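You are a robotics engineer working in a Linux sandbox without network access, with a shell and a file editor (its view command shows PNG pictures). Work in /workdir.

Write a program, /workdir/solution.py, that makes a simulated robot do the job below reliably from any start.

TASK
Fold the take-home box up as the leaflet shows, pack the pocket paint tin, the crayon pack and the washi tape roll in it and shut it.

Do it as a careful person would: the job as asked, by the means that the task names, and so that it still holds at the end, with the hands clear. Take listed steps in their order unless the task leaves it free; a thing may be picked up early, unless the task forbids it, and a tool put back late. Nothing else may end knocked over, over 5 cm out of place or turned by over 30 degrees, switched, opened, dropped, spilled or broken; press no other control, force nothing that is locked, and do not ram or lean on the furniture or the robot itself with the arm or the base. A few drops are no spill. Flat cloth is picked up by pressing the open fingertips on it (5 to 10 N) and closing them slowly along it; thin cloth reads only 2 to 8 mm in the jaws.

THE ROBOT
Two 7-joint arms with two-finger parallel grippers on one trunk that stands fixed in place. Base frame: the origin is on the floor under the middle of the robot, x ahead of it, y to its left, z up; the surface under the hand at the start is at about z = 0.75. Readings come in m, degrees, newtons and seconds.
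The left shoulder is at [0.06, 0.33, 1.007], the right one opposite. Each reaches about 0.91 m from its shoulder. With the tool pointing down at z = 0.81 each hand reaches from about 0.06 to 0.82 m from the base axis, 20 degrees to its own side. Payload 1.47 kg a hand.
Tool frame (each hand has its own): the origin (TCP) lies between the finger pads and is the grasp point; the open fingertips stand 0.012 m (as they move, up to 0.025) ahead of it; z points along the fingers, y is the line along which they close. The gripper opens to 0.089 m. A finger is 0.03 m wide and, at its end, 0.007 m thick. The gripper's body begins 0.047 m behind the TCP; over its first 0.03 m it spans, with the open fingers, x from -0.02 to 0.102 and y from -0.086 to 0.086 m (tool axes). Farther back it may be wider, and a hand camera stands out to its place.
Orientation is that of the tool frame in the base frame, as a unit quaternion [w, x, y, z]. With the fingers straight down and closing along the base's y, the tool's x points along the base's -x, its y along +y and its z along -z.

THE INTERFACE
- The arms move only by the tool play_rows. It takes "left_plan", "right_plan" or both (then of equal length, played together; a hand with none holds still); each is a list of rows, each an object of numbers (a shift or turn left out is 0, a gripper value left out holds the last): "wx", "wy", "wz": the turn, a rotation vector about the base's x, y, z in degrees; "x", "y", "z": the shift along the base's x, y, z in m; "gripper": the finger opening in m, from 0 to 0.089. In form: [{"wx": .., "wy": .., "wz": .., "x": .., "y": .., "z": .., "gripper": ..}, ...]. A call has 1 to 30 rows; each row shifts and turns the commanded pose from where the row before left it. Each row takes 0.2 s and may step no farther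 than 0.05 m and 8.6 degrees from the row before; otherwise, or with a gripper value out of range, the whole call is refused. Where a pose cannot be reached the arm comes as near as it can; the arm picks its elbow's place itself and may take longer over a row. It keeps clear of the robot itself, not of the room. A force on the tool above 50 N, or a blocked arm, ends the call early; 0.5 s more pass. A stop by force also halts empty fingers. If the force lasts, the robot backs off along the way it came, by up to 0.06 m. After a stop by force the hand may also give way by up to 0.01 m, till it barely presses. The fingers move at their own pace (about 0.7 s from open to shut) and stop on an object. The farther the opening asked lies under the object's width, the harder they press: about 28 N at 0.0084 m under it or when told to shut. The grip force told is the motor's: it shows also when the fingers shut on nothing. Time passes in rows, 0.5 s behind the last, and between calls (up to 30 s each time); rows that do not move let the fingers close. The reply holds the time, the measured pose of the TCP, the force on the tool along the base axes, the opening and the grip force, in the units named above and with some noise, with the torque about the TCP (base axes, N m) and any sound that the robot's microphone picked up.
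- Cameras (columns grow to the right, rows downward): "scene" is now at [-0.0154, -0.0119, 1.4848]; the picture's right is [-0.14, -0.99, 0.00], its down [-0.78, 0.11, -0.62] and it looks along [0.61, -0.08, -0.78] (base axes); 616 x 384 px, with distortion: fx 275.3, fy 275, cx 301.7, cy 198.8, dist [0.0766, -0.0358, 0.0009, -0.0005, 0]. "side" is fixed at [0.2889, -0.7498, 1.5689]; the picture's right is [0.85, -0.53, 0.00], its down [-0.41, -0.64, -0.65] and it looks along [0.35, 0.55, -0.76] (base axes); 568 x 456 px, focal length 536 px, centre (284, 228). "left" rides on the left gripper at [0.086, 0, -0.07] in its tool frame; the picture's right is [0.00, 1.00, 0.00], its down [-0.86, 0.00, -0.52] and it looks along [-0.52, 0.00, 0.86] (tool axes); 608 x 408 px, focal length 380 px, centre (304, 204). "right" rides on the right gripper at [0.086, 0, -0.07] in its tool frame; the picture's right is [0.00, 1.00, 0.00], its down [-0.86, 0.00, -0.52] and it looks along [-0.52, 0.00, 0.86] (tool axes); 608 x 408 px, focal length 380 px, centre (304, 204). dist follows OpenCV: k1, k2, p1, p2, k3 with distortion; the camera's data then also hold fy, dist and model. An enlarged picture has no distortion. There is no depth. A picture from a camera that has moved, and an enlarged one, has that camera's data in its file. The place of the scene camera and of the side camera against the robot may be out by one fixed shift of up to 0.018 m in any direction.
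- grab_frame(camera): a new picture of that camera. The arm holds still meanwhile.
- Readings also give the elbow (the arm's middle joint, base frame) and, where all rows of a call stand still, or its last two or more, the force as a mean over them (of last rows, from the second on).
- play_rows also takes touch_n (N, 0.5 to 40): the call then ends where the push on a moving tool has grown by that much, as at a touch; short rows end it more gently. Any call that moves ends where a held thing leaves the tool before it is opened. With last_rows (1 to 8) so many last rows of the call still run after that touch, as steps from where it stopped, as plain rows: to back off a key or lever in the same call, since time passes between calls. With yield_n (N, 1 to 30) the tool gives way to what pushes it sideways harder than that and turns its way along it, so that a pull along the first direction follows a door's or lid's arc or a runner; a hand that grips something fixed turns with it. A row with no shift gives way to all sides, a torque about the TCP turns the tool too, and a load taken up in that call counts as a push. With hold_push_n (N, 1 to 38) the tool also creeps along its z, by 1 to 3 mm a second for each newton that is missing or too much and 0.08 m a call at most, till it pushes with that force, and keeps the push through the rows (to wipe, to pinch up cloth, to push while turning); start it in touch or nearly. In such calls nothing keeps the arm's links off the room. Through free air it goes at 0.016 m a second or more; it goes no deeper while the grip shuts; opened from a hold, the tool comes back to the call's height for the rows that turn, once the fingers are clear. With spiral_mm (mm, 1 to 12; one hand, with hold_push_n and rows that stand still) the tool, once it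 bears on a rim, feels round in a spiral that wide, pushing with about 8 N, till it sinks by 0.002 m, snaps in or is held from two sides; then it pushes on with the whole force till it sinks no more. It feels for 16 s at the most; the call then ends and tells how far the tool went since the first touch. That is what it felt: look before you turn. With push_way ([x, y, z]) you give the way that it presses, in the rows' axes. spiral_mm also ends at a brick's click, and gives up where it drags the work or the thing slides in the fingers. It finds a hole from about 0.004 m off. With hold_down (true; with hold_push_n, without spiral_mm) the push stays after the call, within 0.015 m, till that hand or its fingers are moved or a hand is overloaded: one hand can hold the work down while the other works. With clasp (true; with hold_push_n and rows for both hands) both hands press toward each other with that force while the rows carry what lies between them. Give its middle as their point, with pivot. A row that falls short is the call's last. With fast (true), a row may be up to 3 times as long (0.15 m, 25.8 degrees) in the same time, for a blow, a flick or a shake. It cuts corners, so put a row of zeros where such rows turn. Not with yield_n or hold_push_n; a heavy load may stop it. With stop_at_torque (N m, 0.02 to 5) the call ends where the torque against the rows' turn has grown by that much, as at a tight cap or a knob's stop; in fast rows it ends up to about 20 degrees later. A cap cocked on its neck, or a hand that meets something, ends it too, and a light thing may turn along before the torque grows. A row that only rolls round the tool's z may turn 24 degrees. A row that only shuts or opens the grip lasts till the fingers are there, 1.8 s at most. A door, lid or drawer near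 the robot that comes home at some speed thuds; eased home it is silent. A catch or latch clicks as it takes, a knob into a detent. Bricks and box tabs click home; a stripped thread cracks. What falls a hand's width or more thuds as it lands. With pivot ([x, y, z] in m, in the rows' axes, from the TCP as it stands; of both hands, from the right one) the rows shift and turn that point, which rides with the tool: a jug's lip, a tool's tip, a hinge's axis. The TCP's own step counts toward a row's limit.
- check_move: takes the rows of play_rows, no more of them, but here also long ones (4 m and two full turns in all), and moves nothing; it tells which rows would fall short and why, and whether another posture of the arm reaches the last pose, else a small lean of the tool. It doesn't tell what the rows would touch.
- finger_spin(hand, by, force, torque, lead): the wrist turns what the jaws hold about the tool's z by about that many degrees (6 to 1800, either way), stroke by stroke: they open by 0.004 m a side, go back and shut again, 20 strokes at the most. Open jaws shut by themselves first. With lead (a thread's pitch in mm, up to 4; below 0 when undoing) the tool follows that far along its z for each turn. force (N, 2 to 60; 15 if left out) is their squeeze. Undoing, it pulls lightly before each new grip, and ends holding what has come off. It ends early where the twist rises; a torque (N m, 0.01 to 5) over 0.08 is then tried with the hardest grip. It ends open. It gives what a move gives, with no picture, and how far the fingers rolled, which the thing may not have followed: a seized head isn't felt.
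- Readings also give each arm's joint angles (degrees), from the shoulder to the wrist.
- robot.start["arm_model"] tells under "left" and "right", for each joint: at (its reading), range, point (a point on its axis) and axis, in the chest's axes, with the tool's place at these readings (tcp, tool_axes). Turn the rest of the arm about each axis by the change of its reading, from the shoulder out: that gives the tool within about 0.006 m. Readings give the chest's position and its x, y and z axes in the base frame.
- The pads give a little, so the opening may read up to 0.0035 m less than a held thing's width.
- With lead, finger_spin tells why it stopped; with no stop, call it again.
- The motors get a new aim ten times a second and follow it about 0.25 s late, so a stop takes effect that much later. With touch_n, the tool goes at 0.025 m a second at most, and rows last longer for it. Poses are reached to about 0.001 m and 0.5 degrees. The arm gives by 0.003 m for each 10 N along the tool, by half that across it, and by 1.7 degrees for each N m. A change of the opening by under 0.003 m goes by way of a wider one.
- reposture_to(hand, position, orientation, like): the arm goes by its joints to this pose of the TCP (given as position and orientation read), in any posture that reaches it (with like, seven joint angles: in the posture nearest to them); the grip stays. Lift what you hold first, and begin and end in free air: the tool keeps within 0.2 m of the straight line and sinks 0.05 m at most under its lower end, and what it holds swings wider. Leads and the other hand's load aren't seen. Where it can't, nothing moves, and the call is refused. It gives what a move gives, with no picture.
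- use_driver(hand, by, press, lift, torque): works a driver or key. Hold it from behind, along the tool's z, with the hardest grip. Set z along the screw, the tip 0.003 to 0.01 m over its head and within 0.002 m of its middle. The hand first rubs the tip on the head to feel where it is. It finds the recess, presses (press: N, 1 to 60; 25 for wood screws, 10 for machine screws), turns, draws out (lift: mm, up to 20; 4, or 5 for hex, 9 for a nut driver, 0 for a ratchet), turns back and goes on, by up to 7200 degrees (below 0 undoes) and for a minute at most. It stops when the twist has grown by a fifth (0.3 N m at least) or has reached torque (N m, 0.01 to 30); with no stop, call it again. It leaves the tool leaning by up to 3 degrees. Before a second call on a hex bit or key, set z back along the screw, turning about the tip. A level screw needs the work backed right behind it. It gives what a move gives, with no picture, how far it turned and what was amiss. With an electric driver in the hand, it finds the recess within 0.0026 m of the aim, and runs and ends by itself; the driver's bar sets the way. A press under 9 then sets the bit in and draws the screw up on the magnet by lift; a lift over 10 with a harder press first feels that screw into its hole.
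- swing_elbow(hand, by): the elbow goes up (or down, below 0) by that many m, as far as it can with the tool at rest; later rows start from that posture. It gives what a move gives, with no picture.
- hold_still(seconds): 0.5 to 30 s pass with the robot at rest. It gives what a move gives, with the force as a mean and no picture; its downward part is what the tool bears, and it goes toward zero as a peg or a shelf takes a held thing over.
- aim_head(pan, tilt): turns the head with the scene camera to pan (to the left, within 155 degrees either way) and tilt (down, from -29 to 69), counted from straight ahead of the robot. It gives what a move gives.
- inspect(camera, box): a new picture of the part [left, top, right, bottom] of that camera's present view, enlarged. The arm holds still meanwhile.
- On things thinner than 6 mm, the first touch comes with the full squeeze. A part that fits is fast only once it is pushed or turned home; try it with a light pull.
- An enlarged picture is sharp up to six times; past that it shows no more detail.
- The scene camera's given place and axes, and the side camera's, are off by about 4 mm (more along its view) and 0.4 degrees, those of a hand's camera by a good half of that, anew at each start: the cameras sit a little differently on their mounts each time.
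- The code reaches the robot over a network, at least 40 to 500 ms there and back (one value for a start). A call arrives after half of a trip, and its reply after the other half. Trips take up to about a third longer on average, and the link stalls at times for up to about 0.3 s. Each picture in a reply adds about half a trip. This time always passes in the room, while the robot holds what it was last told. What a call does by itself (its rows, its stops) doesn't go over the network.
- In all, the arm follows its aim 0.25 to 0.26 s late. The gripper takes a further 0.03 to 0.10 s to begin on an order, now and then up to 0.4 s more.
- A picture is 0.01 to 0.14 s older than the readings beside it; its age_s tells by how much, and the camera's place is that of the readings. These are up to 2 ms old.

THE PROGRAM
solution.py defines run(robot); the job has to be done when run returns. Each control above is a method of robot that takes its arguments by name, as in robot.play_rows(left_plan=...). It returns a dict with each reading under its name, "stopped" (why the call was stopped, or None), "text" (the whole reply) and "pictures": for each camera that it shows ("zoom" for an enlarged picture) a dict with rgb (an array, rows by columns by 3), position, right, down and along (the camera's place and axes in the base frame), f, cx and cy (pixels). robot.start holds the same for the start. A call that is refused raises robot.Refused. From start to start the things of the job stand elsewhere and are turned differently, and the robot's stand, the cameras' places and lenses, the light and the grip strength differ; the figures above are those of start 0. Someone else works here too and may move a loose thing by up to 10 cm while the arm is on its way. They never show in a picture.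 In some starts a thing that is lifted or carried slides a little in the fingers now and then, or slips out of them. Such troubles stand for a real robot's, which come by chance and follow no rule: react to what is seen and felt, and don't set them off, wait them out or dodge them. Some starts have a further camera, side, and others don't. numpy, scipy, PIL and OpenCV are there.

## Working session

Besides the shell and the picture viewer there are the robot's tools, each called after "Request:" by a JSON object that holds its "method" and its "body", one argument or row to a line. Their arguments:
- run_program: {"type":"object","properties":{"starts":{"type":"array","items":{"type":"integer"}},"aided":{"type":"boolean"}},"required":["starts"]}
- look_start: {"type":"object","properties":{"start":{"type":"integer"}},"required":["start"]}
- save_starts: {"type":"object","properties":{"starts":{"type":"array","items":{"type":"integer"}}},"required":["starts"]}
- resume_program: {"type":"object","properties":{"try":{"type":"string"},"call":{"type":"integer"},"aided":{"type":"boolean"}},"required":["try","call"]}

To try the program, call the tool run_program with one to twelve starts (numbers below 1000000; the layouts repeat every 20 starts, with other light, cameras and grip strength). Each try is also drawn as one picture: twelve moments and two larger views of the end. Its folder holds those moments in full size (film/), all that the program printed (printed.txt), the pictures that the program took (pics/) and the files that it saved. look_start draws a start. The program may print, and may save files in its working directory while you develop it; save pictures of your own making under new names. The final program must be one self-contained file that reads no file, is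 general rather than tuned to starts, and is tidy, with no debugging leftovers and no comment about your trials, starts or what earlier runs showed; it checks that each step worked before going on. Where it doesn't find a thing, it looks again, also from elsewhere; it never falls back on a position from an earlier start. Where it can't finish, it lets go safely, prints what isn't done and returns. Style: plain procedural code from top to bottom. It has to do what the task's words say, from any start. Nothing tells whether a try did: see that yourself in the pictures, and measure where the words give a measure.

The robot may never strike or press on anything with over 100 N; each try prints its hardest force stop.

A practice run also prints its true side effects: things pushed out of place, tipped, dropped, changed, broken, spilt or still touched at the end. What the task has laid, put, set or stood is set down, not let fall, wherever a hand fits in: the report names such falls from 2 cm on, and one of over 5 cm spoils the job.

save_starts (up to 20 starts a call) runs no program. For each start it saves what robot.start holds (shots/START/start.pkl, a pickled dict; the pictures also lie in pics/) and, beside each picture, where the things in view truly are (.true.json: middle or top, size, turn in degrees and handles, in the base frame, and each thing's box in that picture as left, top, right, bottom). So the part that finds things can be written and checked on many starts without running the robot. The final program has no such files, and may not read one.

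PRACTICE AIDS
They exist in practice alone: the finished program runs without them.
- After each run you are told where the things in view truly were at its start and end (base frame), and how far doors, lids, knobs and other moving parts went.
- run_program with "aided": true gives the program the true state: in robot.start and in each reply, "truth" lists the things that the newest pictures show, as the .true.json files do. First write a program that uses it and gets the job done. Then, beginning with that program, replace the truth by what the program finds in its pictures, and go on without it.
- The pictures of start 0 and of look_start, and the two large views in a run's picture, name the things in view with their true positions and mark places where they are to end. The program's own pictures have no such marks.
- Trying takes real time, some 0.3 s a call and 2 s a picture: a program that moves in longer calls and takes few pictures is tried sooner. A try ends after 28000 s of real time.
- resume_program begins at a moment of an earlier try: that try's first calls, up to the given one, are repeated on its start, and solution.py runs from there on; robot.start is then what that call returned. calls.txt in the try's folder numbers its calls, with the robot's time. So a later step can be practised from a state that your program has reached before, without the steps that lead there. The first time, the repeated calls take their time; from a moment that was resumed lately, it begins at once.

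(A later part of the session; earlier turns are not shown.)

Request:
{"method": "run_program", "body": {
  "starts": [506,538,526]
}}

```text
start 506: the program ran to its end; ended at 846 s after 491 calls; force stops 0; side effects: none; picture: runs/104_start506/film.png
truly, at the start (base frame, m): take-home box middle [0.329, -0.009, 0.751], turned 177.0 degrees; pocket paint tin middle [0.358, 0.286, 0.759], turned -119.0 degrees; take-home box inside top [0.329, -0.011, 0.753], turned 177.0 degrees; crayon pack middle [0.534, 0.259, 0.759], turned -67.0 degrees; washi tape roll middle [0.545, 0.153, 0.759], turned 142.0 degrees; take-home box left side middle [0.437, -0.015, 0.751], turned to -0.0 degrees (shut 90.0, open 0.0); take-home box left back ear middle [0.43, -0.128, 0.751], turned to 0.0 degrees (shut 90.0, open 0.0); take-home box left front ear middle [0.443, 0.097, 0.751], turned to -0.0 degrees (shut 90.0, open 0.0); take-home box back wall middle [0.322, -0.122, 0.751], turned to -0.0 degrees (shut 90.0, open 0.0); take-home box front wall middle [0.336, 0.104, 0.751], turned to -0.0 degrees (shut 90.0, open 0.0); box leaflet middle [0.643, -0.226, 0.883], turned -108.0 degrees; take-home box wall top middle [0.337, 0.134, 0.751], turned to -0.0 degrees (shut 90.0, open 0.0); take-home box left lid wing middle [0.413, -0.239, 0.751], turned to 0.0 degrees (shut 90.0, open 0.0); take-home box inner wall middle [0.339, 0.163, 0.751], turned to -0.0 degrees (shut 90.0, open 0.0); take-home box right side middle [0.221, -0.002, 0.751], turned to -0.0 degrees (shut 90.0, open 0.0); take-home box lid middle [0.316, -0.23, 0.751], turned to 0.0 degrees (shut 90.0, open 0.0)
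truly, at the end (base frame, m): take-home box middle [0.347, 0.061, 0.751], turned -165.0 degrees; pocket paint tin middle [0.324, 0.022, 0.762], turned -75.0 degrees; take-home box inside top [0.347, 0.059, 0.753], turned -165.0 degrees; crayon pack middle [0.384, 0.045, 0.762], turned -75.0 degrees; washi tape roll middle [0.317, 0.095, 0.762], turned 113.0 degrees; take-home box wall top middle [0.325, 0.142, 0.804], turned to 93.8 degrees (shut 90.0, open 0.0); take-home box left front ear middle [0.376, 0.155, 0.778], turned to 89.6 degrees (shut 90.0, open 0.0); take-home box front wall middle [0.324, 0.145, 0.778], turned to 89.5 degrees (shut 90.0, open 0.0); take-home box lid flap middle [0.327, 0.134, 0.783], turned to 87.4 degrees (shut 90.0, open 0.0); take-home box inner wall middle [0.326, 0.138, 0.778], turned to 85.4 degrees (shut 90.0, open 0.0); take-home box right front ear middle [0.275, 0.128, 0.778], turned to 89.6 degrees (shut 90.0, open 0.0); folded painting t-shirt middle [0.589, 0.675, 0.781], turned -89.0 degrees; take-home box lid middle [0.349, 0.054, 0.805], turned to 92.3 degrees (shut 90.0, open 0.0); take-home box left lid wing middle [0.423, 0.078, 0.784], turned to 88.8 degrees (shut 90.0, open 0.0); take-home box left side middle [0.426, 0.082, 0.778], turned to 89.6 degrees (shut 90.0, open 0.0)
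truly, parts that move: take-home box left side turns from 90 (shut) to 0 (open) degrees: -0 at the start, -0 to 159.1 on the way, 89.6 at the end; take-home box left back ear turns from 90 (shut) to 0 (open) degrees: 0 at the start, -70.9 to 163 on the way, 89.5 at the end; take-home box left front ear turns from 90 (shut) to 0 (open) degrees: -0 at the start, -70.9 to 155.6 on the way, 89.6 at the end; take-home box back wall turns from 90 (shut) to 0 (open) degrees: -0 at the start, -0.1 to 90.5 on the way, 87.6 at the end; take-home box front wall turns from 90 (shut) to 0 (open) degrees: -0 at the start, -0 to 90.6 on the way, 89.5 at the end; take-home box wall top turns from 90 (shut) to 0 (open) degrees: -0 at the start, -0 to 122.7 on the way, 93.8 at the end; take-home box left lid wing turns from 90 (shut) to 0 (open) degrees: 0 at the start, 0 to 166.8 on the way, 88.8 at the end; take-home box inner wall turns from 90 (shut) to 0 (open) degrees: -0 at the start, -1.6 to 109.4 on the way, 85.4 at the end
  >> 2 left hand out of reach, approached as far as the arm can: row 16 (row 16: the arm would meet the robot's body; short by 0.004 m and 8.0 degrees)
  work [350.  60.  16.]
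Could not fold the first side: the near side did not come up.
Could not fold the near wing: the near wing does not stand square.
The box is folded, packed and shut.

start 538: the program ran to its end; ended at 926 s after 477 calls; force stops 0; side effects: none; picture: runs/104_start538/film.png
truly, at the start (base frame, m): take-home box middle [0.437, -0.002, 0.751], turned -179.0 degrees; pocket paint tin middle [0.483, 0.27, 0.759], turned -160.0 degrees; take-home box inside top [0.437, -0.004, 0.753], turned -179.0 degrees; crayon pack middle [0.258, 0.113, 0.759], turned -72.0 degrees; washi tape roll middle [0.317, 0.206, 0.759], turned -91.0 degrees; take-home box right side middle [0.329, -0.003, 0.751], turned to -0.0 degrees (shut 90.0, open 0.0); take-home box back wall middle [0.438, -0.115, 0.751], turned to -0.0 degrees (shut 90.0, open 0.0); take-home box right back ear middle [0.33, -0.116, 0.751], turned to 0.0 degrees (shut 90.0, open 0.0); take-home box inner wall middle [0.435, 0.171, 0.751], turned to -0.0 degrees (shut 90.0, open 0.0); take-home box wall top middle [0.435, 0.141, 0.751], turned to -0.0 degrees (shut 90.0, open 0.0); take-home box left side middle [0.545, -0.001, 0.751], turned to -0.0 degrees (shut 90.0, open 0.0); take-home box left back ear middle [0.546, -0.113, 0.751], turned to 0.0 degrees (shut 90.0, open 0.0); take-home box front wall middle [0.435, 0.111, 0.751], turned to -0.0 degrees (shut 90.0, open 0.0); take-home box right front ear middle [0.327, 0.109, 0.751], turned to -0.0 degrees (shut 90.0, open 0.0); take-home box lid middle [0.44, -0.223, 0.751], turned to 0.0 degrees (shut 90.0, open 0.0); take-home box right lid wing middle [0.342, -0.228, 0.751], turned to 0.0 degrees (shut 90.0, open 0.0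)
truly, at the end (base frame, m): take-home box middle [0.348, -0.03, 0.751], turned -165.0 degrees; pocket paint tin middle [0.325, -0.067, 0.762], turned 106.0 degrees; take-home box inside top [0.348, -0.032, 0.753], turned -165.0 degrees; crayon pack middle [0.385, -0.045, 0.762], turned -75.0 degrees; washi tape roll middle [0.317, 0.002, 0.762], turned -120.0 degrees; folded painting t-shirt middle [0.589, 0.675, 0.781], turned -89.0 degrees; take-home box wall top middle [0.325, 0.051, 0.804], turned to 93.8 degrees (shut 90.0, open 0.0)
truly, parts that move: take-home box right side turns from 90 (shut) to 0 (open) degrees: -0 at the start, -0 to 154 on the way, 89.7 at the end; take-home box back wall turns from 90 (shut) to 0 (open) degrees: -0 at the start, -0.1 to 90.5 on the way, 87.6 at the end; take-home box right back ear turns from 90 (shut) to 0 (open) degrees: 0 at the start, -53.4 to 163.7 on the way, 89.5 at the end; take-home box inner wall turns from 90 (shut) to 0 (open) degrees: -0 at the start, -1.6 to 108.8 on the way, 85.4 at the end; take-home box wall top turns from 90 (shut) to 0 (open) degrees: -0 at the start, -0 to 120.4 on the way, 93.8 at the end; take-home box left side turns from 90 (shut) to 0 (open) degrees: -0 at the start, -0 to 159.5 on the way, 89.7 at the end; take-home box left back ear turns from 90 (shut) to 0 (open) degrees: 0 at the start, -72.3 to 165.7 on the way, 89.5 at the end; take-home box front wall turns from 90 (shut) to 0 (open) degrees: -0 at the start, -0.1 to 90.6 on the way, 89.5 at the end
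  >> 2 left hand out of reach, approached as far as the arm can: row 16 (row 16: the arm would meet the robot's body; short by 0.004 m and 8.0 degrees)
  work [350. -30.  16.]
Could not pack the items: the crayon pack slipped out.
The box is folded, packed and shut.

start 526: the program ran to its end; ended at 768 s after 438 calls; force stops 0; side effects: none; picture: runs/104_start526/film.png
truly, at the start (base frame, m): take-home box middle [0.329, -0.009, 0.751], turned 177.0 degrees; pocket paint tin middle [0.358, 0.286, 0.759], turned -119.0 degrees; take-home box inside top [0.329, -0.011, 0.753], turned 177.0 degrees; crayon pack middle [0.534, 0.259, 0.759], turned -67.0 degrees; washi tape roll middle [0.545, 0.153, 0.759], turned 142.0 degrees; take-home box left back ear middle [0.43, -0.128, 0.751], turned to 0.0 degrees (shut 90.0, open 0.0); take-home box left side middle [0.437, -0.015, 0.751], turned to -0.0 degrees (shut 90.0, open 0.0); box leaflet middle [0.643, -0.226, 0.883], turned -108.0 degrees; take-home box back wall middle [0.322, -0.122, 0.751], turned to -0.0 degrees (shut 90.0, open 0.0); take-home box left lid wing middle [0.413, -0.239, 0.751], turned to 0.0 degrees (shut 90.0, open 0.0); take-home box left front ear middle [0.443, 0.097, 0.751], turned to -0.0 degrees (shut 90.0, open 0.0); take-home box lid middle [0.316, -0.23, 0.751], turned to 0.0 degrees (shut 90.0, open 0.0); take-home box inner wall middle [0.339, 0.163, 0.751], turned to -0.0 degrees (shut 90.0, open 0.0); take-home box front wall middle [0.336, 0.104, 0.751], turned to -0.0 degrees (shut 90.0, open 0.0); take-home box wall top middle [0.337, 0.134, 0.751], turned to -0.0 degrees (shut 90.0, open 0.0); take-home box right back ear middle [0.214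, -0.115, 0.751], turned to 0.0 degrees (shut 90.0, open 0.0)
truly, at the end (base frame, m): take-home box middle [0.361, 0.071, 0.751], turned -164.0 degrees; pocket paint tin middle [0.336, 0.029, 0.762], turned -74.0 degrees; take-home box inside top [0.362, 0.069, 0.753], turned -164.0 degrees; crayon pack middle [0.4, 0.053, 0.762], turned -75.0 degrees; washi tape roll middle [0.328, 0.099, 0.762], turned 101.0 degrees; take-home box wall top middle [0.338, 0.151, 0.804], turned to 94.0 degrees (shut 90.0, open 0.0); take-home box left front ear middle [0.389, 0.166, 0.778], turned to 89.6 degrees (shut 90.0, open 0.0); take-home box front wall middle [0.338, 0.155, 0.778], turned to 89.5 degrees (shut 90.0, open 0.0); take-home box inner wall middle [0.339, 0.148, 0.778], turned to 85.3 degrees (shut 90.0, open 0.0); take-home box lid flap middle [0.341, 0.143, 0.782], turned to 87.0 degrees (shut 90.0, open 0.0); take-home box right front ear middle [0.288, 0.137, 0.778], turned to 89.6 degrees (shut 90.0, open 0.0); folded painting t-shirt middle [0.589, 0.675, 0.781], turned -89.0 degrees; take-home box lid middle [0.363, 0.064, 0.804], turned to 92.7 degrees (shut 90.0, open 0.0); take-home box left lid wing middle [0.437, 0.089, 0.783], turned to 88.0 degrees (shut 90.0, open 0.0); take-home box left side middle [0.44, 0.093, 0.778], turned to 89.7 degrees (shut 90.0, open 0.0)
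truly, parts that move: take-home box left back ear turns from 90 (shut) to 0 (open) degrees: 0 at the start, -65.4 to 164.2 on the way, 89.5 at the end; take-home box left side turns from 90 (shut) to 0 (open) degrees: -0 at the start, -0 to 157.9 on the way, 89.7 at the end; take-home box back wall turns from 90 (shut) to 0 (open) degrees: -0 at the start, -0 to 90.5 on the way, 87.6 at the end; take-home box left lid wing turns from 90 (shut) to 0 (open) degrees: 0 at the start, 0 to 165.6 on the way, 88 at the end; take-home box left front ear turns from 90 (shut) to 0 (open) degrees: -0 at the start, -65.4 to 155.9 on the way, 89.6 at the end; take-home box lid turns from 90 (shut) to 0 (open) degrees: 0 at the start, -0.3 to 92.7 on the way, 92.7 at the end; take-home box inner wall turns from 90 (shut) to 0 (open) degrees: -0 at the start, -0.8 to 108.9 on the way, 85.3 at the end; take-home box front wall turns from 90 (shut) to 0 (open) degrees: -0 at the start, -0.1 to 90.5 on the way, 89.5 at the end
  >> 2 left hand out of reach, approached as far as the arm can: row 16 (row 16: the arm would meet the robot's body; short by 0.003 m and 6.0 degrees)
  work [360.  70.  16.]
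The box is folded, packed and shut.
```

```bash
cd /workdir; cut -c1-130 runs/104_start506/looks.txt | grep -A6 "^#2\|^#9" | head -40; python - <<'EOF'
import re
t=open('runs/104_start506/looks.txt').read()
print(re.findall(r'#[29].*',t))
EOF
grep "fold_wing" runs/104_start506/trace.txt | head -32 | cut -c1-140; grep "prise" runs/104_start506/trace.txt | head -16 | cut -c1-150
```

```text
#2 fold the first side @48 t=74
  L49 (328,-10,-3.6)
  L56 (328,-10,-3.6)
  L68 (328,-10,-3.6)
  L74 (327,-9,-3.5) sN=19
#2 fold the first side @74 t=115
  L75 (327,-9,-3.5)
  L81 (327,-10,-3.5)
  L96 (330,-10,-2.4) sN=84 efN=-31 ebN=-31
#3 slide the box within reach @96 t=155
  L102 (329,-10,-2.4)
  L113 (350,59,15.6)
--
#9 fold the near wing @287 t=489
  L289 (349,55,14.9)
  L302 (349,55,14.9) wN=60
  L315 (354,56,18.7) lid=9 wN=75
  L322 (352,56,18.8)
#9 fold the near wing @322 t=556
  L323 (352,56,18.8)
  L334 (347,61,15.9)
  L340 (348,61,15.9)
  L353 (349,62,16.3) wN=87
#10 fold the far wing @353 t=611
  L355 (349,62,16.4)
['#2 fold the first side @48 t=74', '#2 fold the first side @74 t=115', '#9 fold the near wing @287 t=489', '#9 fold the near wing @322 t=556']
290 t496 fold_wing.approach:257 R[-102.3 -222.2   88.9] F[-0.  0.  0.] g70.5/0 L[ -0.6 -20.2   7.4] F[ 0. -1. 29.] g62.0/11
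291 t497 _run_code.fold_wing:1254 R[-101.4 -221.8   89.9] F[-1. -0. -0.] g4.7/0 L[ -0.6 -20.2   7.4] F[ 0. -1. 29.] g62.0/11
292 t498 fold_wing.grip:204 R[-101.4 -221.7   89.9] F[-0.  0.  1.] g4.7/0 L[ -0.6 -20.2   7.4] F[ 0. -1. 30.] g62.0/11
293 t507 _run_code.fold_wing:1256 R[ -69.1 -175.   138.7] F[ 1. -1.  1.] g7.5/5 L[ -0.6 -20.2   7.2] F[-0. -1. 32.] g62.0/10
294 t508 _run_code.fold_wing:1256 R[ -62.9 -178.6  136.1] F[ 1. -1.  3.] g7.5/7 L[ -0.8 -20.1   7.2] F[-1. -1. 31.] g62.0/11
295 t511 _run_code.fold_wing:1258 R[ -83.5 -211.2  106.9] F[1. 0. 1.] g4.4/2 L[ -0.8 -20.    7.3] F[-1. -1. 32.] g62.0/11
296 t512 _run_code.fold_wing:1259 R[ -83.8 -211.2  106.8] F[-0.  0. -1.] g30.2/0 L[ -0.9 -20.1   7.2] F[-1. -2. 30.] g62.0/11
297 t513 _run_code.fold_wing:1260 R[-102.9 -220.3  181.1] F[ 0.  0. -0.] g30.2/0 L[ -0.8 -20.    7.2] F[-1.  0. 31.] g62.0/11
299 t519 fold_wing.stow:238 R[-159.1 -534.4  265.6] F[ 0. -0. -1.] g30.2/0 L[ -0.8 -20.    7.2] F[-1.  0. 30.] g62.0/11
301 t522 fold_wing.stow:244 R[-160.3 -531.9  265.7] F[-1. -0. -1.] g0.0/22 L[ -0.8 -20.    7.2] F[-1. -1. 30.] g62.0/11
303 t526 fold_wing.approach:257 R[-119.5 -228.4  142.4] F[ 0. -0. -1.] g37.7/0 L[ -0.9 -20.1   7.1] F[-0.  1. 30.] g62.0/12
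304 t528 _run_code.fold_wing:1267 R[ -98.1 -224.6   75.5] F[ 1. -0.  0.] g37.7/0 L[ -0.9 -20.1   7.1] F[ 0.  0. 30.] g62.0/11
305 t530 _run_code.fold_wing:1268 R[ -97.6 -203.6  104.6] F[-0.  0.  0.] g37.7/0 L[ -0.9 -20.1   7.2] F[-0. -1. 29.] g62.1/11
306 t533 _run_code.fold_wing:1269 R[ -55.  -195.5  109.6] F[-3. -1.  0.] g35.0/0 L[  3.1 -19.1   6.8] F[ 5. -2. 29.] g62.1/10
307 t534 _run_code.fold_wing:1270 R[ -54.9 -203.8  100.9] F[-2. -3.  1.] g14.9/6 L[  3.  -19.1   6.8] F[ 5. -1. 29.] g62.1/10
308 t535 fold_wing.grip:204 R[ -54.9 -203.8  100.8] F[-2. -2.  2.] g14.9/6 L[  3.  -19.1   6.8] F[ 5. -1. 29.] g62.1/10
309 t536 _run_code.fold_wing:1272 R[ -53.5 -184.6  123.3] F[ 0. -0. -1.] g70.3/0 L[  3.  -19.    6.8] F[ 5. -1. 29.] g62.1/10
310 t539 _run_code.fold_wing:1273 R[-107.1 -285.2  165.8] F[0. 1. 0.] g70.0/0 L[  2.8 -19.    6.8] F[ 5. -1. 30.] g62.1/10
312 t543 fold_wing.stow:238 R[-160.8 -532.1  269.3] F[ 1.  1. -1.] g70.0/0 L[  2.6 -19.    6.8] F[ 5. -1. 29.] g62.1/10
314 t545 fold_wing.stow:244 R[-160.7 -532.1  266.4] F[-0.  0. -1.] g0.2/21 L[  2.7 -19.3   6.8] F[ 4. -0. 29.] g62.1/10
341 t592 fold_wing.approach:257 R[-119.8 -230.   144.5] F[1. 0. 0.] g38.0/0 L[  0.7 -17.8   7.4] F[-1. -0. 28.] g62.4/10
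342 t594 _run_code.fold_wing:1267 R[ -94.5 -225.4   75.9] F[ 0.  0. -0.] g38.0/0 L[  0.7 -17.8   7.2] F[-2. -0. 28.] g62.4/10
343 t595 _run_code.fold_wing:1268 R[ -95.1 -200.1  107.1] F[-0.  0. -0.] g38.0/0 L[  0.8 -17.8   7.2] F[-2. -1. 28.] g62.4/10
344 t598 _run_code.fold_wing:1269 R[ -56.4 -196.   111.2] F[-3. -1. -1.] g35.8/1 L[  1.  -17.8   7.3] F[-2.  1. 28.] g62.0/10
345 t600 _run_code.fold_wing:1270 R[ -53.6 -203.3  102. ] F[-2. -2.  2.] g12.4/3 L[  1.1 -17.9   7.3] F[-1.  0. 30.] g62.0/10
346 t600 fold_wing.grip:204 R[ -53.5 -203.4  101.9] F[-2. -3.  1.] g12.4/3 L[  1.2 -17.9   7.3] F[-2. -0. 29.] g62.0/10
347 t602 _run_code.fold_wing:1272 R[ -54.9 -187.9  124.3] F[-6. -4.  4.] g70.3/0 L[  1.3 -17.8   7.3] F[-1.  0. 28.] g62.0/10
348 t604 _run_code.fold_wing:1273 R[-107.1 -286.7  164. ] F[ 0. -1. -0.] g70.3/0 L[  1.3 -17.8   7.3] F[-1. -1. 29.] g62.0/10
350 t608 fold_wing.stow:238 R[-170.8 -535.   274.4] F[-0. -0.  1.] g70.3/0 L[  1.3 -17.8   7.3] F[-1. -1. 29.] g62.6/11
352 t611 fold_wing.stow:244 R[-170.8 -535.3  265.8] F[-0.  0.  0.] g0.1/23 L[  1.3 -17.8   7.3] F[-3.  0. 29.] g62.6/10
356 t617 fold_wing.approach:257 R[  95.5 -221.7   90.7] F[ 1. -1.  0.] g70.1/0 L[ -0.4 -18.1   7.2] F[-2.  0. 30.] g62.5/10
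357 t619 _run_code.fold_wing:1254 R[  96.3 -221.5   91.1] F[-0.  0. -0.] g4.5/2 L[ -0.4 -18.1   7.2] F[-1.  0. 29.] g62.5/11
58 t92 fold_side.prise:948 R[-155.6   35.2    9. ] F[0. 0. 1.] g0.0/22 L[-1.2 51.2  3.4] F[ 5. -0. 28.] g0.0/22
59 t93 fold_side.prise:952 R[-148.3   35.6    2.9] F[-5. -1.  2.] g0.0/22 L[-1.1 51.2  3.4] F[ 5. -0. 28.] g0.0/22
60 t94 fold_side.prise:957 R[-148.1   35.5    3.1] F[-14.   1.   1.] g0.0/22 L[-1.2 51.3  3.4] F[ 6.  0. 28.] g0.0/22
61 t98 fold_side.prise:962 R[-130.7   35.2   41.2] F[-8.  1.  3.] g0.0/22 L[-1.  51.2  3.4] F[ 5.  0. 28.] g0.0/22
122 t195 fold_side.prise:948 R[158.2  35.5   8.1] F[-0.  1. -0.] g0.1/23 L[-1.1 49.7  3.3] F[-8.  2. 29.] g0.0/22
123 t197 fold_side.prise:952 R[150.7  34.9   1.3] F[10.  2.  0.] g0.1/22 L[-1.1 49.7  3.3] F[-8.  2. 30.] g0.0/22
124 t198 fold_side.prise:957 R[150.6  34.7   0.9] F[12. -1.  3.] g0.1/22 L[-1.1 49.7  3.3] F[-8.  2. 30.] g0.0/22
125 t199 fold_side.prise:957 R[150.6  34.7   1. ] F[16.  1. -0.] g0.1/22 L[-1.1 49.7  3.3] F[-7.  2. 30.] g0.0/23
126 t200 fold_side.prise:957 R[150.5  34.7   1. ] F[15. -0.  3.] g0.1/22 L[-1.1 49.7  3.3] F[-8.  1. 30.] g0.0/22
127 t203 fold_side.prise:962 R[135.3  34.5  38.7] F[14. -0.  8.] g0.1/22 L[-1.2 49.7  3.2] F[-7.  1. 30.] g0.0/22
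200 t343 bend_front.prise:948 L[ -0.7 222.1   6.8] F[ 1. -0. -0.] g0.1/22 R[ -0.1 -37.2   3.4] F[-1. -2. 24.] g0.0/21
201 t344 bend_front.prise:952 L[ -1.2 212.8   1.3] F[ 0. 12.  2.] g0.1/22 R[ -0.3 -37.7   3.6] F[-1. -3. 23.] g0.0/22
202 t349 bend_front.prise:962 L[ -0.7 183.   62.5] F[ 0. -1. -0.] g0.1/23 R[ -0.4 -38.3   3.4] F[-0. -4. 25.] g0.0/21
204 t351 bend_front.prise:948 L[ -2.5 221.8   6.4] F[ 0. -0.  1.] g0.1/23 R[ -0.4 -38.3   3.4] F[-0. -3. 23.] g0.0/21
205 t352 bend_front.prise:952 L[  0.1 212.3   0.7] F[ 2. 13.  6.] g0.1/22 R[ -0.4 -38.3   3.4] F[-1. -3. 23.] g0.0/21
206 t353 bend_front.prise:957 L[  0.1 212.4   0.7] F[ 1. 12.  5.] g0.1/23 R[ -0.4 -38.3   3.4] F[ 0. -3. 24.] g0.0/21
```

```bash
cd /workdir && python dev/build.py final && awk 'length>120' solution.py; cp solution.py dev/final_v3.py
```

```text
(no output)
```

Request:
{"method": "run_program", "body": {
  "starts": [508,509,510,511,512,513,514,516,517,519,546,535]
}}

```text
start 508: the program ran to its end; ended at 801 s after 474 calls; force stops 0; side effects: none; picture: runs/105_start508/film.png
truly, at the start (base frame, m): take-home box middle [0.521, -0.175, 0.751], turned 175.0 degrees; pocket paint tin middle [0.538, 0.287, 0.759], turned -56.0 degrees; take-home box inside top [0.521, -0.177, 0.753], turned 175.0 degrees; crayon pack middle [0.581, 0.148, 0.759], turned -72.0 degrees; washi tape roll middle [0.493, 0.088, 0.759], turned 75.0 degrees; take-home box right side middle [0.413, -0.165, 0.751], turned to -0.0 degrees (shut 90.0, open 0.0); take-home box right back ear middle [0.403, -0.277, 0.751], turned to 0.0 degrees (shut 90.0, open 0.0); take-home box inner wall middle [0.537, -0.003, 0.751], turned to -0.0 degrees (shut 90.0, open 0.0);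 take-home box right front ear middle [0.424, -0.053, 0.751], turned to -0.0 degrees (shut 90.0, open 0.0); take-home box back wall middle [0.511, -0.288, 0.751], turned to -0.0 degrees (shut 90.0, open 0.0); take-home box wall top middle [0.535, -0.032, 0.751], turned to -0.0 degrees (shut 90.0, open 0.0); take-home box front wall middle [0.532, -0.062, 0.751], turned to -0.0 degrees (shut 90.0, open 0.0); take-home box left side middle [0.629, -0.185, 0.751], turned to -0.0 degrees (shut 90.0, open 0.0); take-home box right lid wing middle [0.403, -0.389, 0.751], turned to 0.0 degrees (shut 90.0, open 0.0); take-home box left back ear middle [0.618, -0.297, 0.751], turned to 0.0 degrees (shut 90.0, open 0.0); take-home box lid middle [0.501, -0.395, 0.751], turned to 0.0 degrees (shut 90.0, open 0.0)
truly, at the end (base frame, m): take-home box middle [0.479, -0.089, 0.751], turned -178.0 degrees; pocket paint tin middle [0.446, -0.119, 0.762], turned -88.0 degrees; take-home box inside top [0.479, -0.09, 0.753], turned -178.0 degrees; crayon pack middle [0.51, -0.115, 0.762], turned -88.0 degrees; washi tape roll middle [0.452, -0.05, 0.762], turned 31.0 degrees; take-home box right back ear middle [0.43, -0.174, 0.778], turned to 89.5 degrees (shut 90.0, open 0.0); take-home box back wall middle [0.482, -0.176, 0.778], turned to 87.6 degrees (shut 90.0, open 0.0)
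truly, parts that move: take-home box right side turns from 90 (shut) to 0 (open) degrees: -0 at the start, -0 to 156.6 on the way, 89.6 at the end; take-home box right back ear turns from 90 (shut) to 0 (open) degrees: 0 at the start, -62.5 to 163.5 on the way, 89.5 at the end; take-home box inner wall turns from 90 (shut) to 0 (open) degrees: -0 at the start, -0.3 to 108.7 on the way, 85.5 at the end; take-home box right front ear turns from 90 (shut) to 0 (open) degrees: -0 at the start, -62.5 to 156.6 on the way, 89.6 at the end; take-home box back wall turns from 90 (shut) to 0 (open) degrees: -0 at the start, -0.2 to 90.5 on the way, 87.6 at the end; take-home box wall top turns from 90 (shut) to 0 (open) degrees: -0 at the start, -0 to 121.1 on the way, 93.7 at the end; take-home box front wall turns from 90 (shut) to 0 (open) degrees: -0 at the start, -0 to 91.3 on the way, 89.5 at the end; take-home box left side turns from 90 (shut) to 0 (open) degrees: -0 at the start, -0 to 155.9 on the way, 89.6 at the end
The box is folded, packed and shut.

start 509: the program ran to its end; ended at 811 s after 453 calls; force stops 0; side effects: none; picture: runs/105_start509/film.png
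truly, at the start (base frame, m): take-home box middle [0.473, -0.188, 0.751], turned 172.0 degrees; pocket paint tin middle [0.507, 0.24, 0.759], turned -123.0 degrees; take-home box inside top [0.473, -0.19, 0.753], turned 172.0 degrees; crayon pack middle [0.544, 0.082, 0.759], turned -95.0 degrees; washi tape roll middle [0.415, 0.09, 0.759], turned -125.0 degrees; take-home box right side middle [0.366, -0.173, 0.751], turned to -0.0 degrees (shut 90.0, open 0.0); take-home box back wall middle [0.457, -0.3, 0.751], turned to -0.0 degrees (shut 90.0, open 0.0); take-home box right back ear middle [0.35, -0.284, 0.751], turned to 0.0 degrees (shut 90.0, open 0.0); take-home box front wall middle [0.49, -0.076, 0.751], turned to -0.0 degrees (shut 90.0, open 0.0); take-home box right front ear middle [0.383, -0.061, 0.751], turned to -0.0 degrees (shut 90.0, open 0.0); take-home box left side middle [0.58, -0.203, 0.751], turned to -0.0 degrees (shut 90.0, open 0.0); take-home box wall top middle [0.494, -0.046, 0.751], turned to -0.0 degrees (shut 90.0, open 0.0); take-home box left back ear middle [0.564, -0.315, 0.751], turned to 0.0 degrees (shut 90.0, open 0.0); take-home box inner wall middle [0.498, -0.017, 0.751], turned to -0.0 degrees (shut 90.0, open 0.0); take-home box left front ear middle [0.596, -0.092, 0.751], turned to -0.0 degrees (shut 90.0, open 0.0); take-home box lid middle [0.442, -0.407, 0.751], turned to -0.0 degrees (shut 90.0, open 0.0)
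truly, at the end (base frame, m): take-home box middle [0.475, -0.09, 0.751], turned 180.0 degrees; pocket paint tin middle [0.439, -0.117, 0.762], turned -91.0 degrees; take-home box inside top [0.475, -0.092, 0.753], turned 180.0 degrees; crayon pack middle [0.509, -0.114, 0.762], turned -91.0 degrees; washi tape roll middle [0.453, -0.047, 0.762], turned -169.0 degrees; take-home box right back ear middle [0.422, -0.174, 0.778], turned to 89.5 degrees (shut 90.0, open 0.0); take-home box back wall middle [0.475, -0.178, 0.778], turned to 87.6 degrees (shut 90.0, open 0.0)
truly, parts that move: take-home box right side turns from 90 (shut) to 0 (open) degrees: -0 at the start, -0 to 155.5 on the way, 89.6 at the end; take-home box back wall turns from 90 (shut) to 0 (open) degrees: -0 at the start, -0.3 to 90.5 on the way, 87.6 at the end; take-home box right back ear turns from 90 (shut) to 0 (open) degrees: 0 at the start, -59.1 to 163.3 on the way, 89.5 at the end; take-home box front wall turns from 90 (shut) to 0 (open) degrees: -0 at the start, -0.1 to 90.6 on the way, 89.5 at the end; take-home box right front ear turns from 90 (shut) to 0 (open) degrees: -0 at the start, -59.2 to 154.1 on the way, 89.6 at the end; take-home box left side turns from 90 (shut) to 0 (open) degrees: -0 at the start, -0 to 156.9 on the way, 89.5 at the end; take-home box wall top turns from 90 (shut) to 0 (open) degrees: -0 at the start, -0.1 to 118.3 on the way, 92.8 at the end; take-home box left back ear turns from 90 (shut) to 0 (open) degrees: 0 at the start, -62.6 to 163.3 on the way, 89.5 at the end
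The box is folded, packed and shut.

start 510: the program ran to its end; ended at 995 s after 479 calls; force stops 0; side effects: none; picture: runs/105_start510/film.png
truly, at the start (base frame, m): take-home box middle [0.516, -0.171, 0.751], turned 155.0 degrees; pocket paint tin middle [0.467, 0.125, 0.759], turned -51.0 degrees; take-home box inside top [0.515, -0.172, 0.753], turned 155.0 degrees; crayon pack middle [0.692, 0.108, 0.759], turned -137.0 degrees; washi tape roll middle [0.629, 0.201, 0.759], turned 63.0 degrees; take-home box right side middle [0.417, -0.125, 0.751], turned to -0.0 degrees (shut 90.0, open 0.0); take-home box right back ear middle [0.37, -0.227, 0.751], turned to 0.0 degrees (shut 90.0, open 0.0); take-home box right front ear middle [0.465, -0.023, 0.751], turned to -0.0 degrees (shut 90.0, open 0.0); take-home box back wall middle [0.468, -0.273, 0.751], turned to -0.0 degrees (shut 90.0, open 0.0); take-home box right lid wing middle [0.332, -0.333, 0.751], turned to 0.0 degrees (shut 90.0, open 0.0); take-home box front wall middle [0.563, -0.068, 0.751], turned to -0.0 degrees (shut 90.0, open 0.0); take-home box wall top middle [0.576, -0.041, 0.751], turned to -0.0 degrees (shut 90.0, open 0.0); take-home box lid middle [0.422, -0.371, 0.751], turned to 0.0 degrees (shut 90.0, open 0.0); take-home box inner wall middle [0.588, -0.014, 0.751], turned to -0.0 degrees (shut 90.0, open 0.0); take-home box left side middle [0.614, -0.216, 0.751], turned to -0.0 degrees (shut 90.0, open 0.0); take-home box left back ear middle [0.566, -0.318, 0.751], turned to 0.0 degrees (shut 90.0, open 0.0)
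truly, at the end (base frame, m): take-home box middle [0.474, -0.087, 0.751], turned -178.0 degrees; pocket paint tin middle [0.443, -0.12, 0.762], turned -87.0 degrees; take-home box inside top [0.474, -0.088, 0.753], turned -178.0 degrees; crayon pack middle [0.507, -0.112, 0.762], turned -88.0 degrees; washi tape roll middle [0.458, -0.043, 0.762], turned 10.0 degrees; take-home box right back ear middle [0.425, -0.172, 0.778], turned to 89.5 degrees (shut 90.0, open 0.0); take-home box back wall middle [0.478, -0.174, 0.778], turned to 87.6 degrees (shut 90.0, open 0.0)
truly, parts that move: take-home box right side turns from 90 (shut) to 0 (open) degrees: -0 at the start, -0 to 155.7 on the way, 89.5 at the end; take-home box right back ear turns from 90 (shut) to 0 (open) degrees: 0 at the start, -59.7 to 161.7 on the way, 89.5 at the end; take-home box right front ear turns from 90 (shut) to 0 (open) degrees: -0 at the start, -59.8 to 155.8 on the way, 89.6 at the end; take-home box back wall turns from 90 (shut) to 0 (open) degrees: -0 at the start, -0.4 to 90.5 on the way, 87.6 at the end; take-home box right lid wing turns from 90 (shut) to 0 (open) degrees: 0 at the start, 0 to 164.5 on the way, 90 at the end; take-home box front wall turns from 90 (shut) to 0 (open) degrees: -0 at the start, -0 to 90.6 on the way, 89.5 at the end; take-home box wall top turns from 90 (shut) to 0 (open) degrees: -0 at the start, -0 to 120.9 on the way, 92.8 at the end; take-home box lid turns from 90 (shut) to 0 (open) degrees: 0 at the start, -0.3 to 92.1 on the way, 92.1 at the end
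Could not make room: the fingers met something over the paint tin.
Could not pack the items: something lies where the crayon pack is to go.
The box is folded, packed and shut.

start 511: the program ran to its end; ended at 884 s after 455 calls; force stops 0; side effects: none; picture: runs/105_start511/film.png
truly, at the start (base frame, m): take-home box middle [0.43, -0.298, 0.751], turned -169.0 degrees; pocket paint tin middle [0.39, 0.173, 0.759], turned -114.0 degrees; take-home box inside top [0.431, -0.299, 0.753], turned -169.0 degrees; crayon pack middle [0.566, -0.051, 0.759], turned 10.0 degrees; washi tape roll middle [0.297, -0.018, 0.759], turned 42.0 degrees; take-home box back wall middle [0.451, -0.409, 0.751], turned to -0.0 degrees (shut 90.0, open 0.0); take-home box right side middle [0.324, -0.318, 0.751], turned to -0.0 degrees (shut 90.0, open 0.0); take-home box right back ear middle [0.345, -0.428, 0.751], turned to 0.0 degrees (shut 90.0, open 0.0); take-home box left side middle [0.537, -0.278, 0.751], turned to -0.0 degrees (shut 90.0, open 0.0); take-home box left back ear middle [0.557, -0.388, 0.751], turned to 0.0 degrees (shut 90.0, open 0.0); take-home box front wall middle [0.409, -0.186, 0.751], turned to -0.0 degrees (shut 90.0, open 0.0); take-home box lid middle [0.472, -0.515, 0.751], turned to 0.0 degrees (shut 90.0, open 0.0); take-home box right front ear middle [0.303, -0.207, 0.751], turned to -0.0 degrees (shut 90.0, open 0.0); take-home box right lid wing middle [0.376, -0.537, 0.751], turned to 0.0 degrees (shut 90.0, open 0.0); take-home box wall top middle [0.404, -0.157, 0.751], turned to -0.0 degrees (shut 90.0, open 0.0); take-home box inner wall middle [0.398, -0.128, 0.751], turned to -0.0 degrees (shut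 90.0, open 0.0)
truly, at the end (base frame, m): take-home box middle [0.435, -0.139, 0.751], turned -175.0 degrees; pocket paint tin middle [0.396, -0.178, 0.762], turned -84.0 degrees; take-home box inside top [0.435, -0.141, 0.753], turned -175.0 degrees; crayon pack middle [0.467, -0.16, 0.762], turned 95.0 degrees; washi tape roll middle [0.406, -0.108, 0.762], turned -10.0 degrees; take-home box right back ear middle [0.39, -0.227, 0.778], turned to 89.5 degrees (shut 90.0, open 0.0); take-home box back wall middle [0.443, -0.227, 0.778], turned to 87.6 degrees (shut 90.0, open 0.0); folded painting t-shirt middle [0.639, 0.525, 0.781], turned -89.0 degrees; take-home box left back ear middle [0.494, -0.218, 0.778], turned to 89.5 degrees (shut 90.0, open 0.0); folded painting t-shirt middle [0.642, 0.529, 0.76], turned -91.0 degrees; take-home box right lid wing middle [0.359, -0.15, 0.783], turned to 90.6 degrees (shut 90.0, open 0.0); take-home box lid middle [0.436, -0.146, 0.804], turned to 92.8 degrees (shut 90.0, open 0.0); take-home box right side middle [0.354, -0.146, 0.778], turned to 89.7 degrees (shut 90.0, open 0.0)
truly, parts that move: take-home box back wall turns from 90 (shut) to 0 (open) degrees: -0 at the start, -0 to 90.5 on the way, 87.6 at the end; take-home box right side turns from 90 (shut) to 0 (open) degrees: -0 at the start, -0 to 156.4 on the way, 89.7 at the end; take-home box right back ear turns from 90 (shut) to 0 (open) degrees: 0 at the start, -62.6 to 162.4 on the way, 89.5 at the end; take-home box left side turns from 90 (shut) to 0 (open) degrees: -0 at the start, -0 to 158.6 on the way, 89.7 at the end; take-home box left back ear turns from 90 (shut) to 0 (open) degrees: 0 at the start, -68.6 to 163 on the way, 89.5 at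 the end; take-home box front wall turns from 90 (shut) to 0 (open) degrees: -0 at the start, -0 to 90.8 on the way, 89.5 at the end; take-home box lid turns from 90 (shut) to 0 (open) degrees: 0 at the start, -0.2 to 92.8 on the way, 92.8 at the end; take-home box right front ear turns from 90 (shut) to 0 (open) degrees: -0 at the start, -62.7 to 155.9 on the way, 89.6 at the end
The box is folded, packed and shut.

start 512: the program ran to its end; ended at 748 s after 424 calls; force stops 0; side effects: none; picture: runs/105_start512/film.png
truly, at the start (base frame, m): take-home box middle [0.452, -0.082, 0.751], turned -166.0 degrees; pocket paint tin middle [0.488, 0.203, 0.759], turned 154.0 degrees; take-home box inside top [0.453, -0.084, 0.753], turned -166.0 degrees; crayon pack middle [0.686, 0.113, 0.759], turned -118.0 degrees; washi tape roll middle [0.363, 0.16, 0.759], turned -82.0 degrees; take-home box back wall middle [0.481, -0.192, 0.751], turned to -0.0 degrees (shut 90.0, open 0.0); take-home box right side middle [0.348, -0.109, 0.751], turned to -0.0 degrees (shut 90.0, open 0.0); take-home box right back ear middle [0.376, -0.218, 0.751], turned to 0.0 degrees (shut 90.0, open 0.0); take-home box inner wall middle [0.409, 0.085, 0.751], turned to -0.0 degrees (shut 90.0, open 0.0); take-home box wall top middle [0.417, 0.057, 0.751], turned to -0.0 degrees (shut 90.0, open 0.0); take-home box left side middle [0.557, -0.055, 0.751], turned to -0.0 degrees (shut 90.0, open 0.0); take-home box left back ear middle [0.585, -0.164, 0.751], turned to 0.0 degrees (shut 90.0, open 0.0); take-home box front wall middle [0.424, 0.028, 0.751], turned to -0.0 degrees (shut 90.0, open 0.0); take-home box left front ear middle [0.529, 0.054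, 0.751], turned to -0.0 degrees (shut 90.0, open 0.0); take-home box lid middle [0.508, -0.296, 0.751], turned to 0.0 degrees (shut 90.0, open 0.0); take-home box right front ear middle [0.32, 0.0, 0.751], turned to -0.0 degrees (shut 90.0, open 0.0)
truly, at the end (base frame, m): take-home box middle [0.438, -0.119, 0.751], turned -179.0 degrees; pocket paint tin middle [0.406, -0.154, 0.762], turned 91.0 degrees; take-home box inside top [0.438, -0.121, 0.753], turned -179.0 degrees; crayon pack middle [0.47, -0.149, 0.762], turned -90.0 degrees; washi tape roll middle [0.415, -0.083, 0.762], turned -127.0 degrees; take-home box right back ear middle [0.387, -0.203, 0.778], turned to 89.5 degrees (shut 90.0, open 0.0); take-home box back wall middle [0.439, -0.207, 0.778], turned to 87.6 degrees (shut 90.0, open 0.0); take-home box left back ear middle [0.492, -0.202, 0.778], turned to 89.5 degrees (shut 90.0, open 0.0)
truly, parts that move: take-home box back wall turns from 90 (shut) to 0 (open) degrees: -0 at the start, -0 to 90.5 on the way, 87.6 at the end; take-home box right side turns from 90 (shut) to 0 (open) degrees: -0 at the start, -0 to 156.3 on the way, 89.5 at the end; take-home box right back ear turns from 90 (shut) to 0 (open) degrees: 0 at the start, -61.7 to 162.3 on the way, 89.5 at the end; take-home box inner wall turns from 90 (shut) to 0 (open) degrees: -0 at the start, -1.6 to 108.7 on the way, 86.6 at the end; take-home box wall top turns from 90 (shut) to 0 (open) degrees: -0 at the start, -0 to 121.6 on the way, 92.6 at the end; take-home box left side turns from 90 (shut) to 0 (open) degrees: -0 at the start, -0 to 158.4 on the way, 89.5 at the end; take-home box left back ear turns from 90 (shut) to 0 (open) degrees: 0 at the start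, -67.4 to 163.1 on the way, 89.5 at the end; take-home box front wall turns from 90 (shut) to 0 (open) degrees: -0 at the start, -0 to 90.9 on the way, 89.5 at the end
The box is folded, packed and shut.

start 513: the program ran to its end; ended at 910 s after 504 calls; force stops 0; side effects: none; picture: runs/105_start513/film.png
truly, at the start (base frame, m): take-home box middle [0.565, -0.163, 0.751], turned -170.0 degrees; pocket paint tin middle [0.445, 0.148, 0.759], turned -5.0 degrees; take-home box inside top [0.565, -0.164, 0.753], turned -170.0 degrees; crayon pack middle [0.614, 0.158, 0.759], turned 79.0 degrees; washi tape roll middle [0.561, 0.303, 0.759], turned -30.0 degrees; take-home box right side middle [0.458, -0.182, 0.751], turned to -0.0 degrees (shut 90.0, open 0.0); take-home box right front ear middle [0.438, -0.071, 0.751], turned to -0.0 degrees (shut 90.0, open 0.0); take-home box right back ear middle [0.479, -0.293, 0.751], turned to 0.0 degrees (shut 90.0, open 0.0); take-home box front wall middle [0.545, -0.051, 0.751], turned to -0.0 degrees (shut 90.0, open 0.0); take-home box back wall middle [0.585, -0.274, 0.751], turned to -0.0 degrees (shut 90.0, open 0.0); take-home box wall top middle [0.539, -0.022, 0.751], turned to -0.0 degrees (shut 90.0, open 0.0); take-home box inner wall middle [0.534, 0.007, 0.751], turned to -0.0 degrees (shut 90.0, open 0.0); take-home box right lid wing middle [0.509, -0.401, 0.751], turned to 0.0 degrees (shut 90.0, open 0.0); take-home box left side middle [0.671, -0.143, 0.751], turned to -0.0 degrees (shut 90.0, open 0.0); take-home box lid middle [0.605, -0.38, 0.751], turned to 0.0 degrees (shut 90.0, open 0.0); take-home box left front ear middle [0.651, -0.033, 0.751],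 turned to -0.0 degrees (shut 90.0, open 0.0)
truly, at the end (base frame, m): take-home box middle [0.479, -0.089, 0.751], turned -178.0 degrees; pocket paint tin middle [0.447, -0.122, 0.762], turned -89.0 degrees; take-home box inside top [0.479, -0.091, 0.753], turned -178.0 degrees; crayon pack middle [0.511, -0.116, 0.762], turned 92.0 degrees; washi tape roll middle [0.454, -0.05, 0.762], turned -74.0 degrees; take-home box back wall middle [0.481, -0.177, 0.778], turned to 87.6 degrees (shut 90.0, open 0.0)
truly, parts that move: take-home box right side turns from 90 (shut) to 0 (open) degrees: -0 at the start, -0 to 158.7 on the way, 89.7 at the end; take-home box right front ear turns from 90 (shut) to 0 (open) degrees: -0 at the start, -70.1 to 165.2 on the way, 89.6 at the end; take-home box right back ear turns from 90 (shut) to 0 (open) degrees: 0 at the start, -70.1 to 164.4 on the way, 89.5 at the end; take-home box front wall turns from 90 (shut) to 0 (open) degrees: -0 at the start, -0.1 to 90.6 on the way, 89.5 at the end; take-home box back wall turns from 90 (shut) to 0 (open) degrees: -0 at the start, -0.2 to 90.5 on the way, 87.6 at the end; take-home box wall top turns from 90 (shut) to 0 (open) degrees: -0 at the start, -0 to 120.4 on the way, 93.9 at the end; take-home box inner wall turns from 90 (shut) to 0 (open) degrees: -0 at the start, -0 to 108.9 on the way, 85.4 at the end; take-home box right lid wing turns from 90 (shut) to 0 (open) degrees: 0 at the start, 0 to 163.4 on the way, 88 at the end
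Could not fold the far wing: the far wing does not stand square.
Could not pack the items: the crayon pack slipped out.
The box is folded, packed and shut.

start 514: the program ran to its end; ended at 778 s after 455 calls; force stops 0; side effects: none; picture: runs/105_start514/film.png
truly, at the start (base frame, m): take-home box middle [0.447, -0.215, 0.751], turned 164.0 degrees; pocket paint tin middle [0.424, 0.073, 0.759], turned 156.0 degrees; take-home box inside top [0.447, -0.217, 0.753], turned 164.0 degrees; crayon pack middle [0.539, 0.148, 0.759], turned 42.0 degrees; washi tape roll middle [0.32, 0.08, 0.759], turned 12.0 degrees; take-home box right side middle [0.343, -0.186, 0.751], turned to -0.0 degrees (shut 90.0, open 0.0); take-home box inner wall middle [0.494, -0.049, 0.751], turned to -0.0 degrees (shut 90.0, open 0.0); take-home box back wall middle [0.417, -0.324, 0.751], turned to -0.0 degrees (shut 90.0, open 0.0); take-home box right back ear middle [0.313, -0.295, 0.751], turned to 0.0 degrees (shut 90.0, open 0.0); take-home box wall top middle [0.486, -0.077, 0.751], turned to -0.0 degrees (shut 90.0, open 0.0); take-home box right front ear middle [0.373, -0.078, 0.751], turned to -0.0 degrees (shut 90.0, open 0.0); take-home box front wall middle [0.478, -0.106, 0.751], turned to -0.0 degrees (shut 90.0, open 0.0); take-home box left side middle [0.552, -0.244, 0.751], turned to -0.0 degrees (shut 90.0, open 0.0); take-home box left back ear middle [0.521, -0.352, 0.751], turned to 0.0 degrees (shut 90.0, open 0.0); take-home box lid middle [0.388, -0.428, 0.751], turned to 0.0 degrees (shut 90.0, open 0.0); take-home box right lid wing middle [0.293, -0.406, 0.751], turned to 0.0 degrees (shut 90.0, open 0.0)
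truly, at the end (base frame, m): take-home box middle [0.43, -0.135, 0.751], turned 179.0 degrees; pocket paint tin middle [0.392, -0.171, 0.762], turned 90.0 degrees; take-home box inside top [0.43, -0.137, 0.753], turned 179.0 degrees; crayon pack middle [0.459, -0.162, 0.762], turned 89.0 degrees; washi tape roll middle [0.409, -0.098, 0.762], turned -33.0 degrees; take-home box right back ear middle [0.376, -0.218, 0.778], turned to 89.5 degrees (shut 90.0, open 0.0); take-home box back wall middle [0.429, -0.223, 0.778], turned to 87.6 degrees (shut 90.0, open 0.0); take-home box left back ear middle [0.481, -0.219, 0.778], turned to 89.5 degrees (shut 90.0, open 0.0); folded painting t-shirt middle [0.639, 0.575, 0.781], turned -89.0 degrees; take-home box lid middle [0.43, -0.142, 0.803], turned to 93.0 degrees (shut 90.0, open 0.0); folded painting t-shirt middle [0.642, 0.58, 0.76], turned -91.0 degrees; take-home box right lid wing middle [0.352, -0.138, 0.783], turned to 88.6 degrees (shut 90.0, open 0.0); take-home box right side middle [0.348, -0.134, 0.778], turned to 89.5 degrees (shut 90.0, open 0.0)
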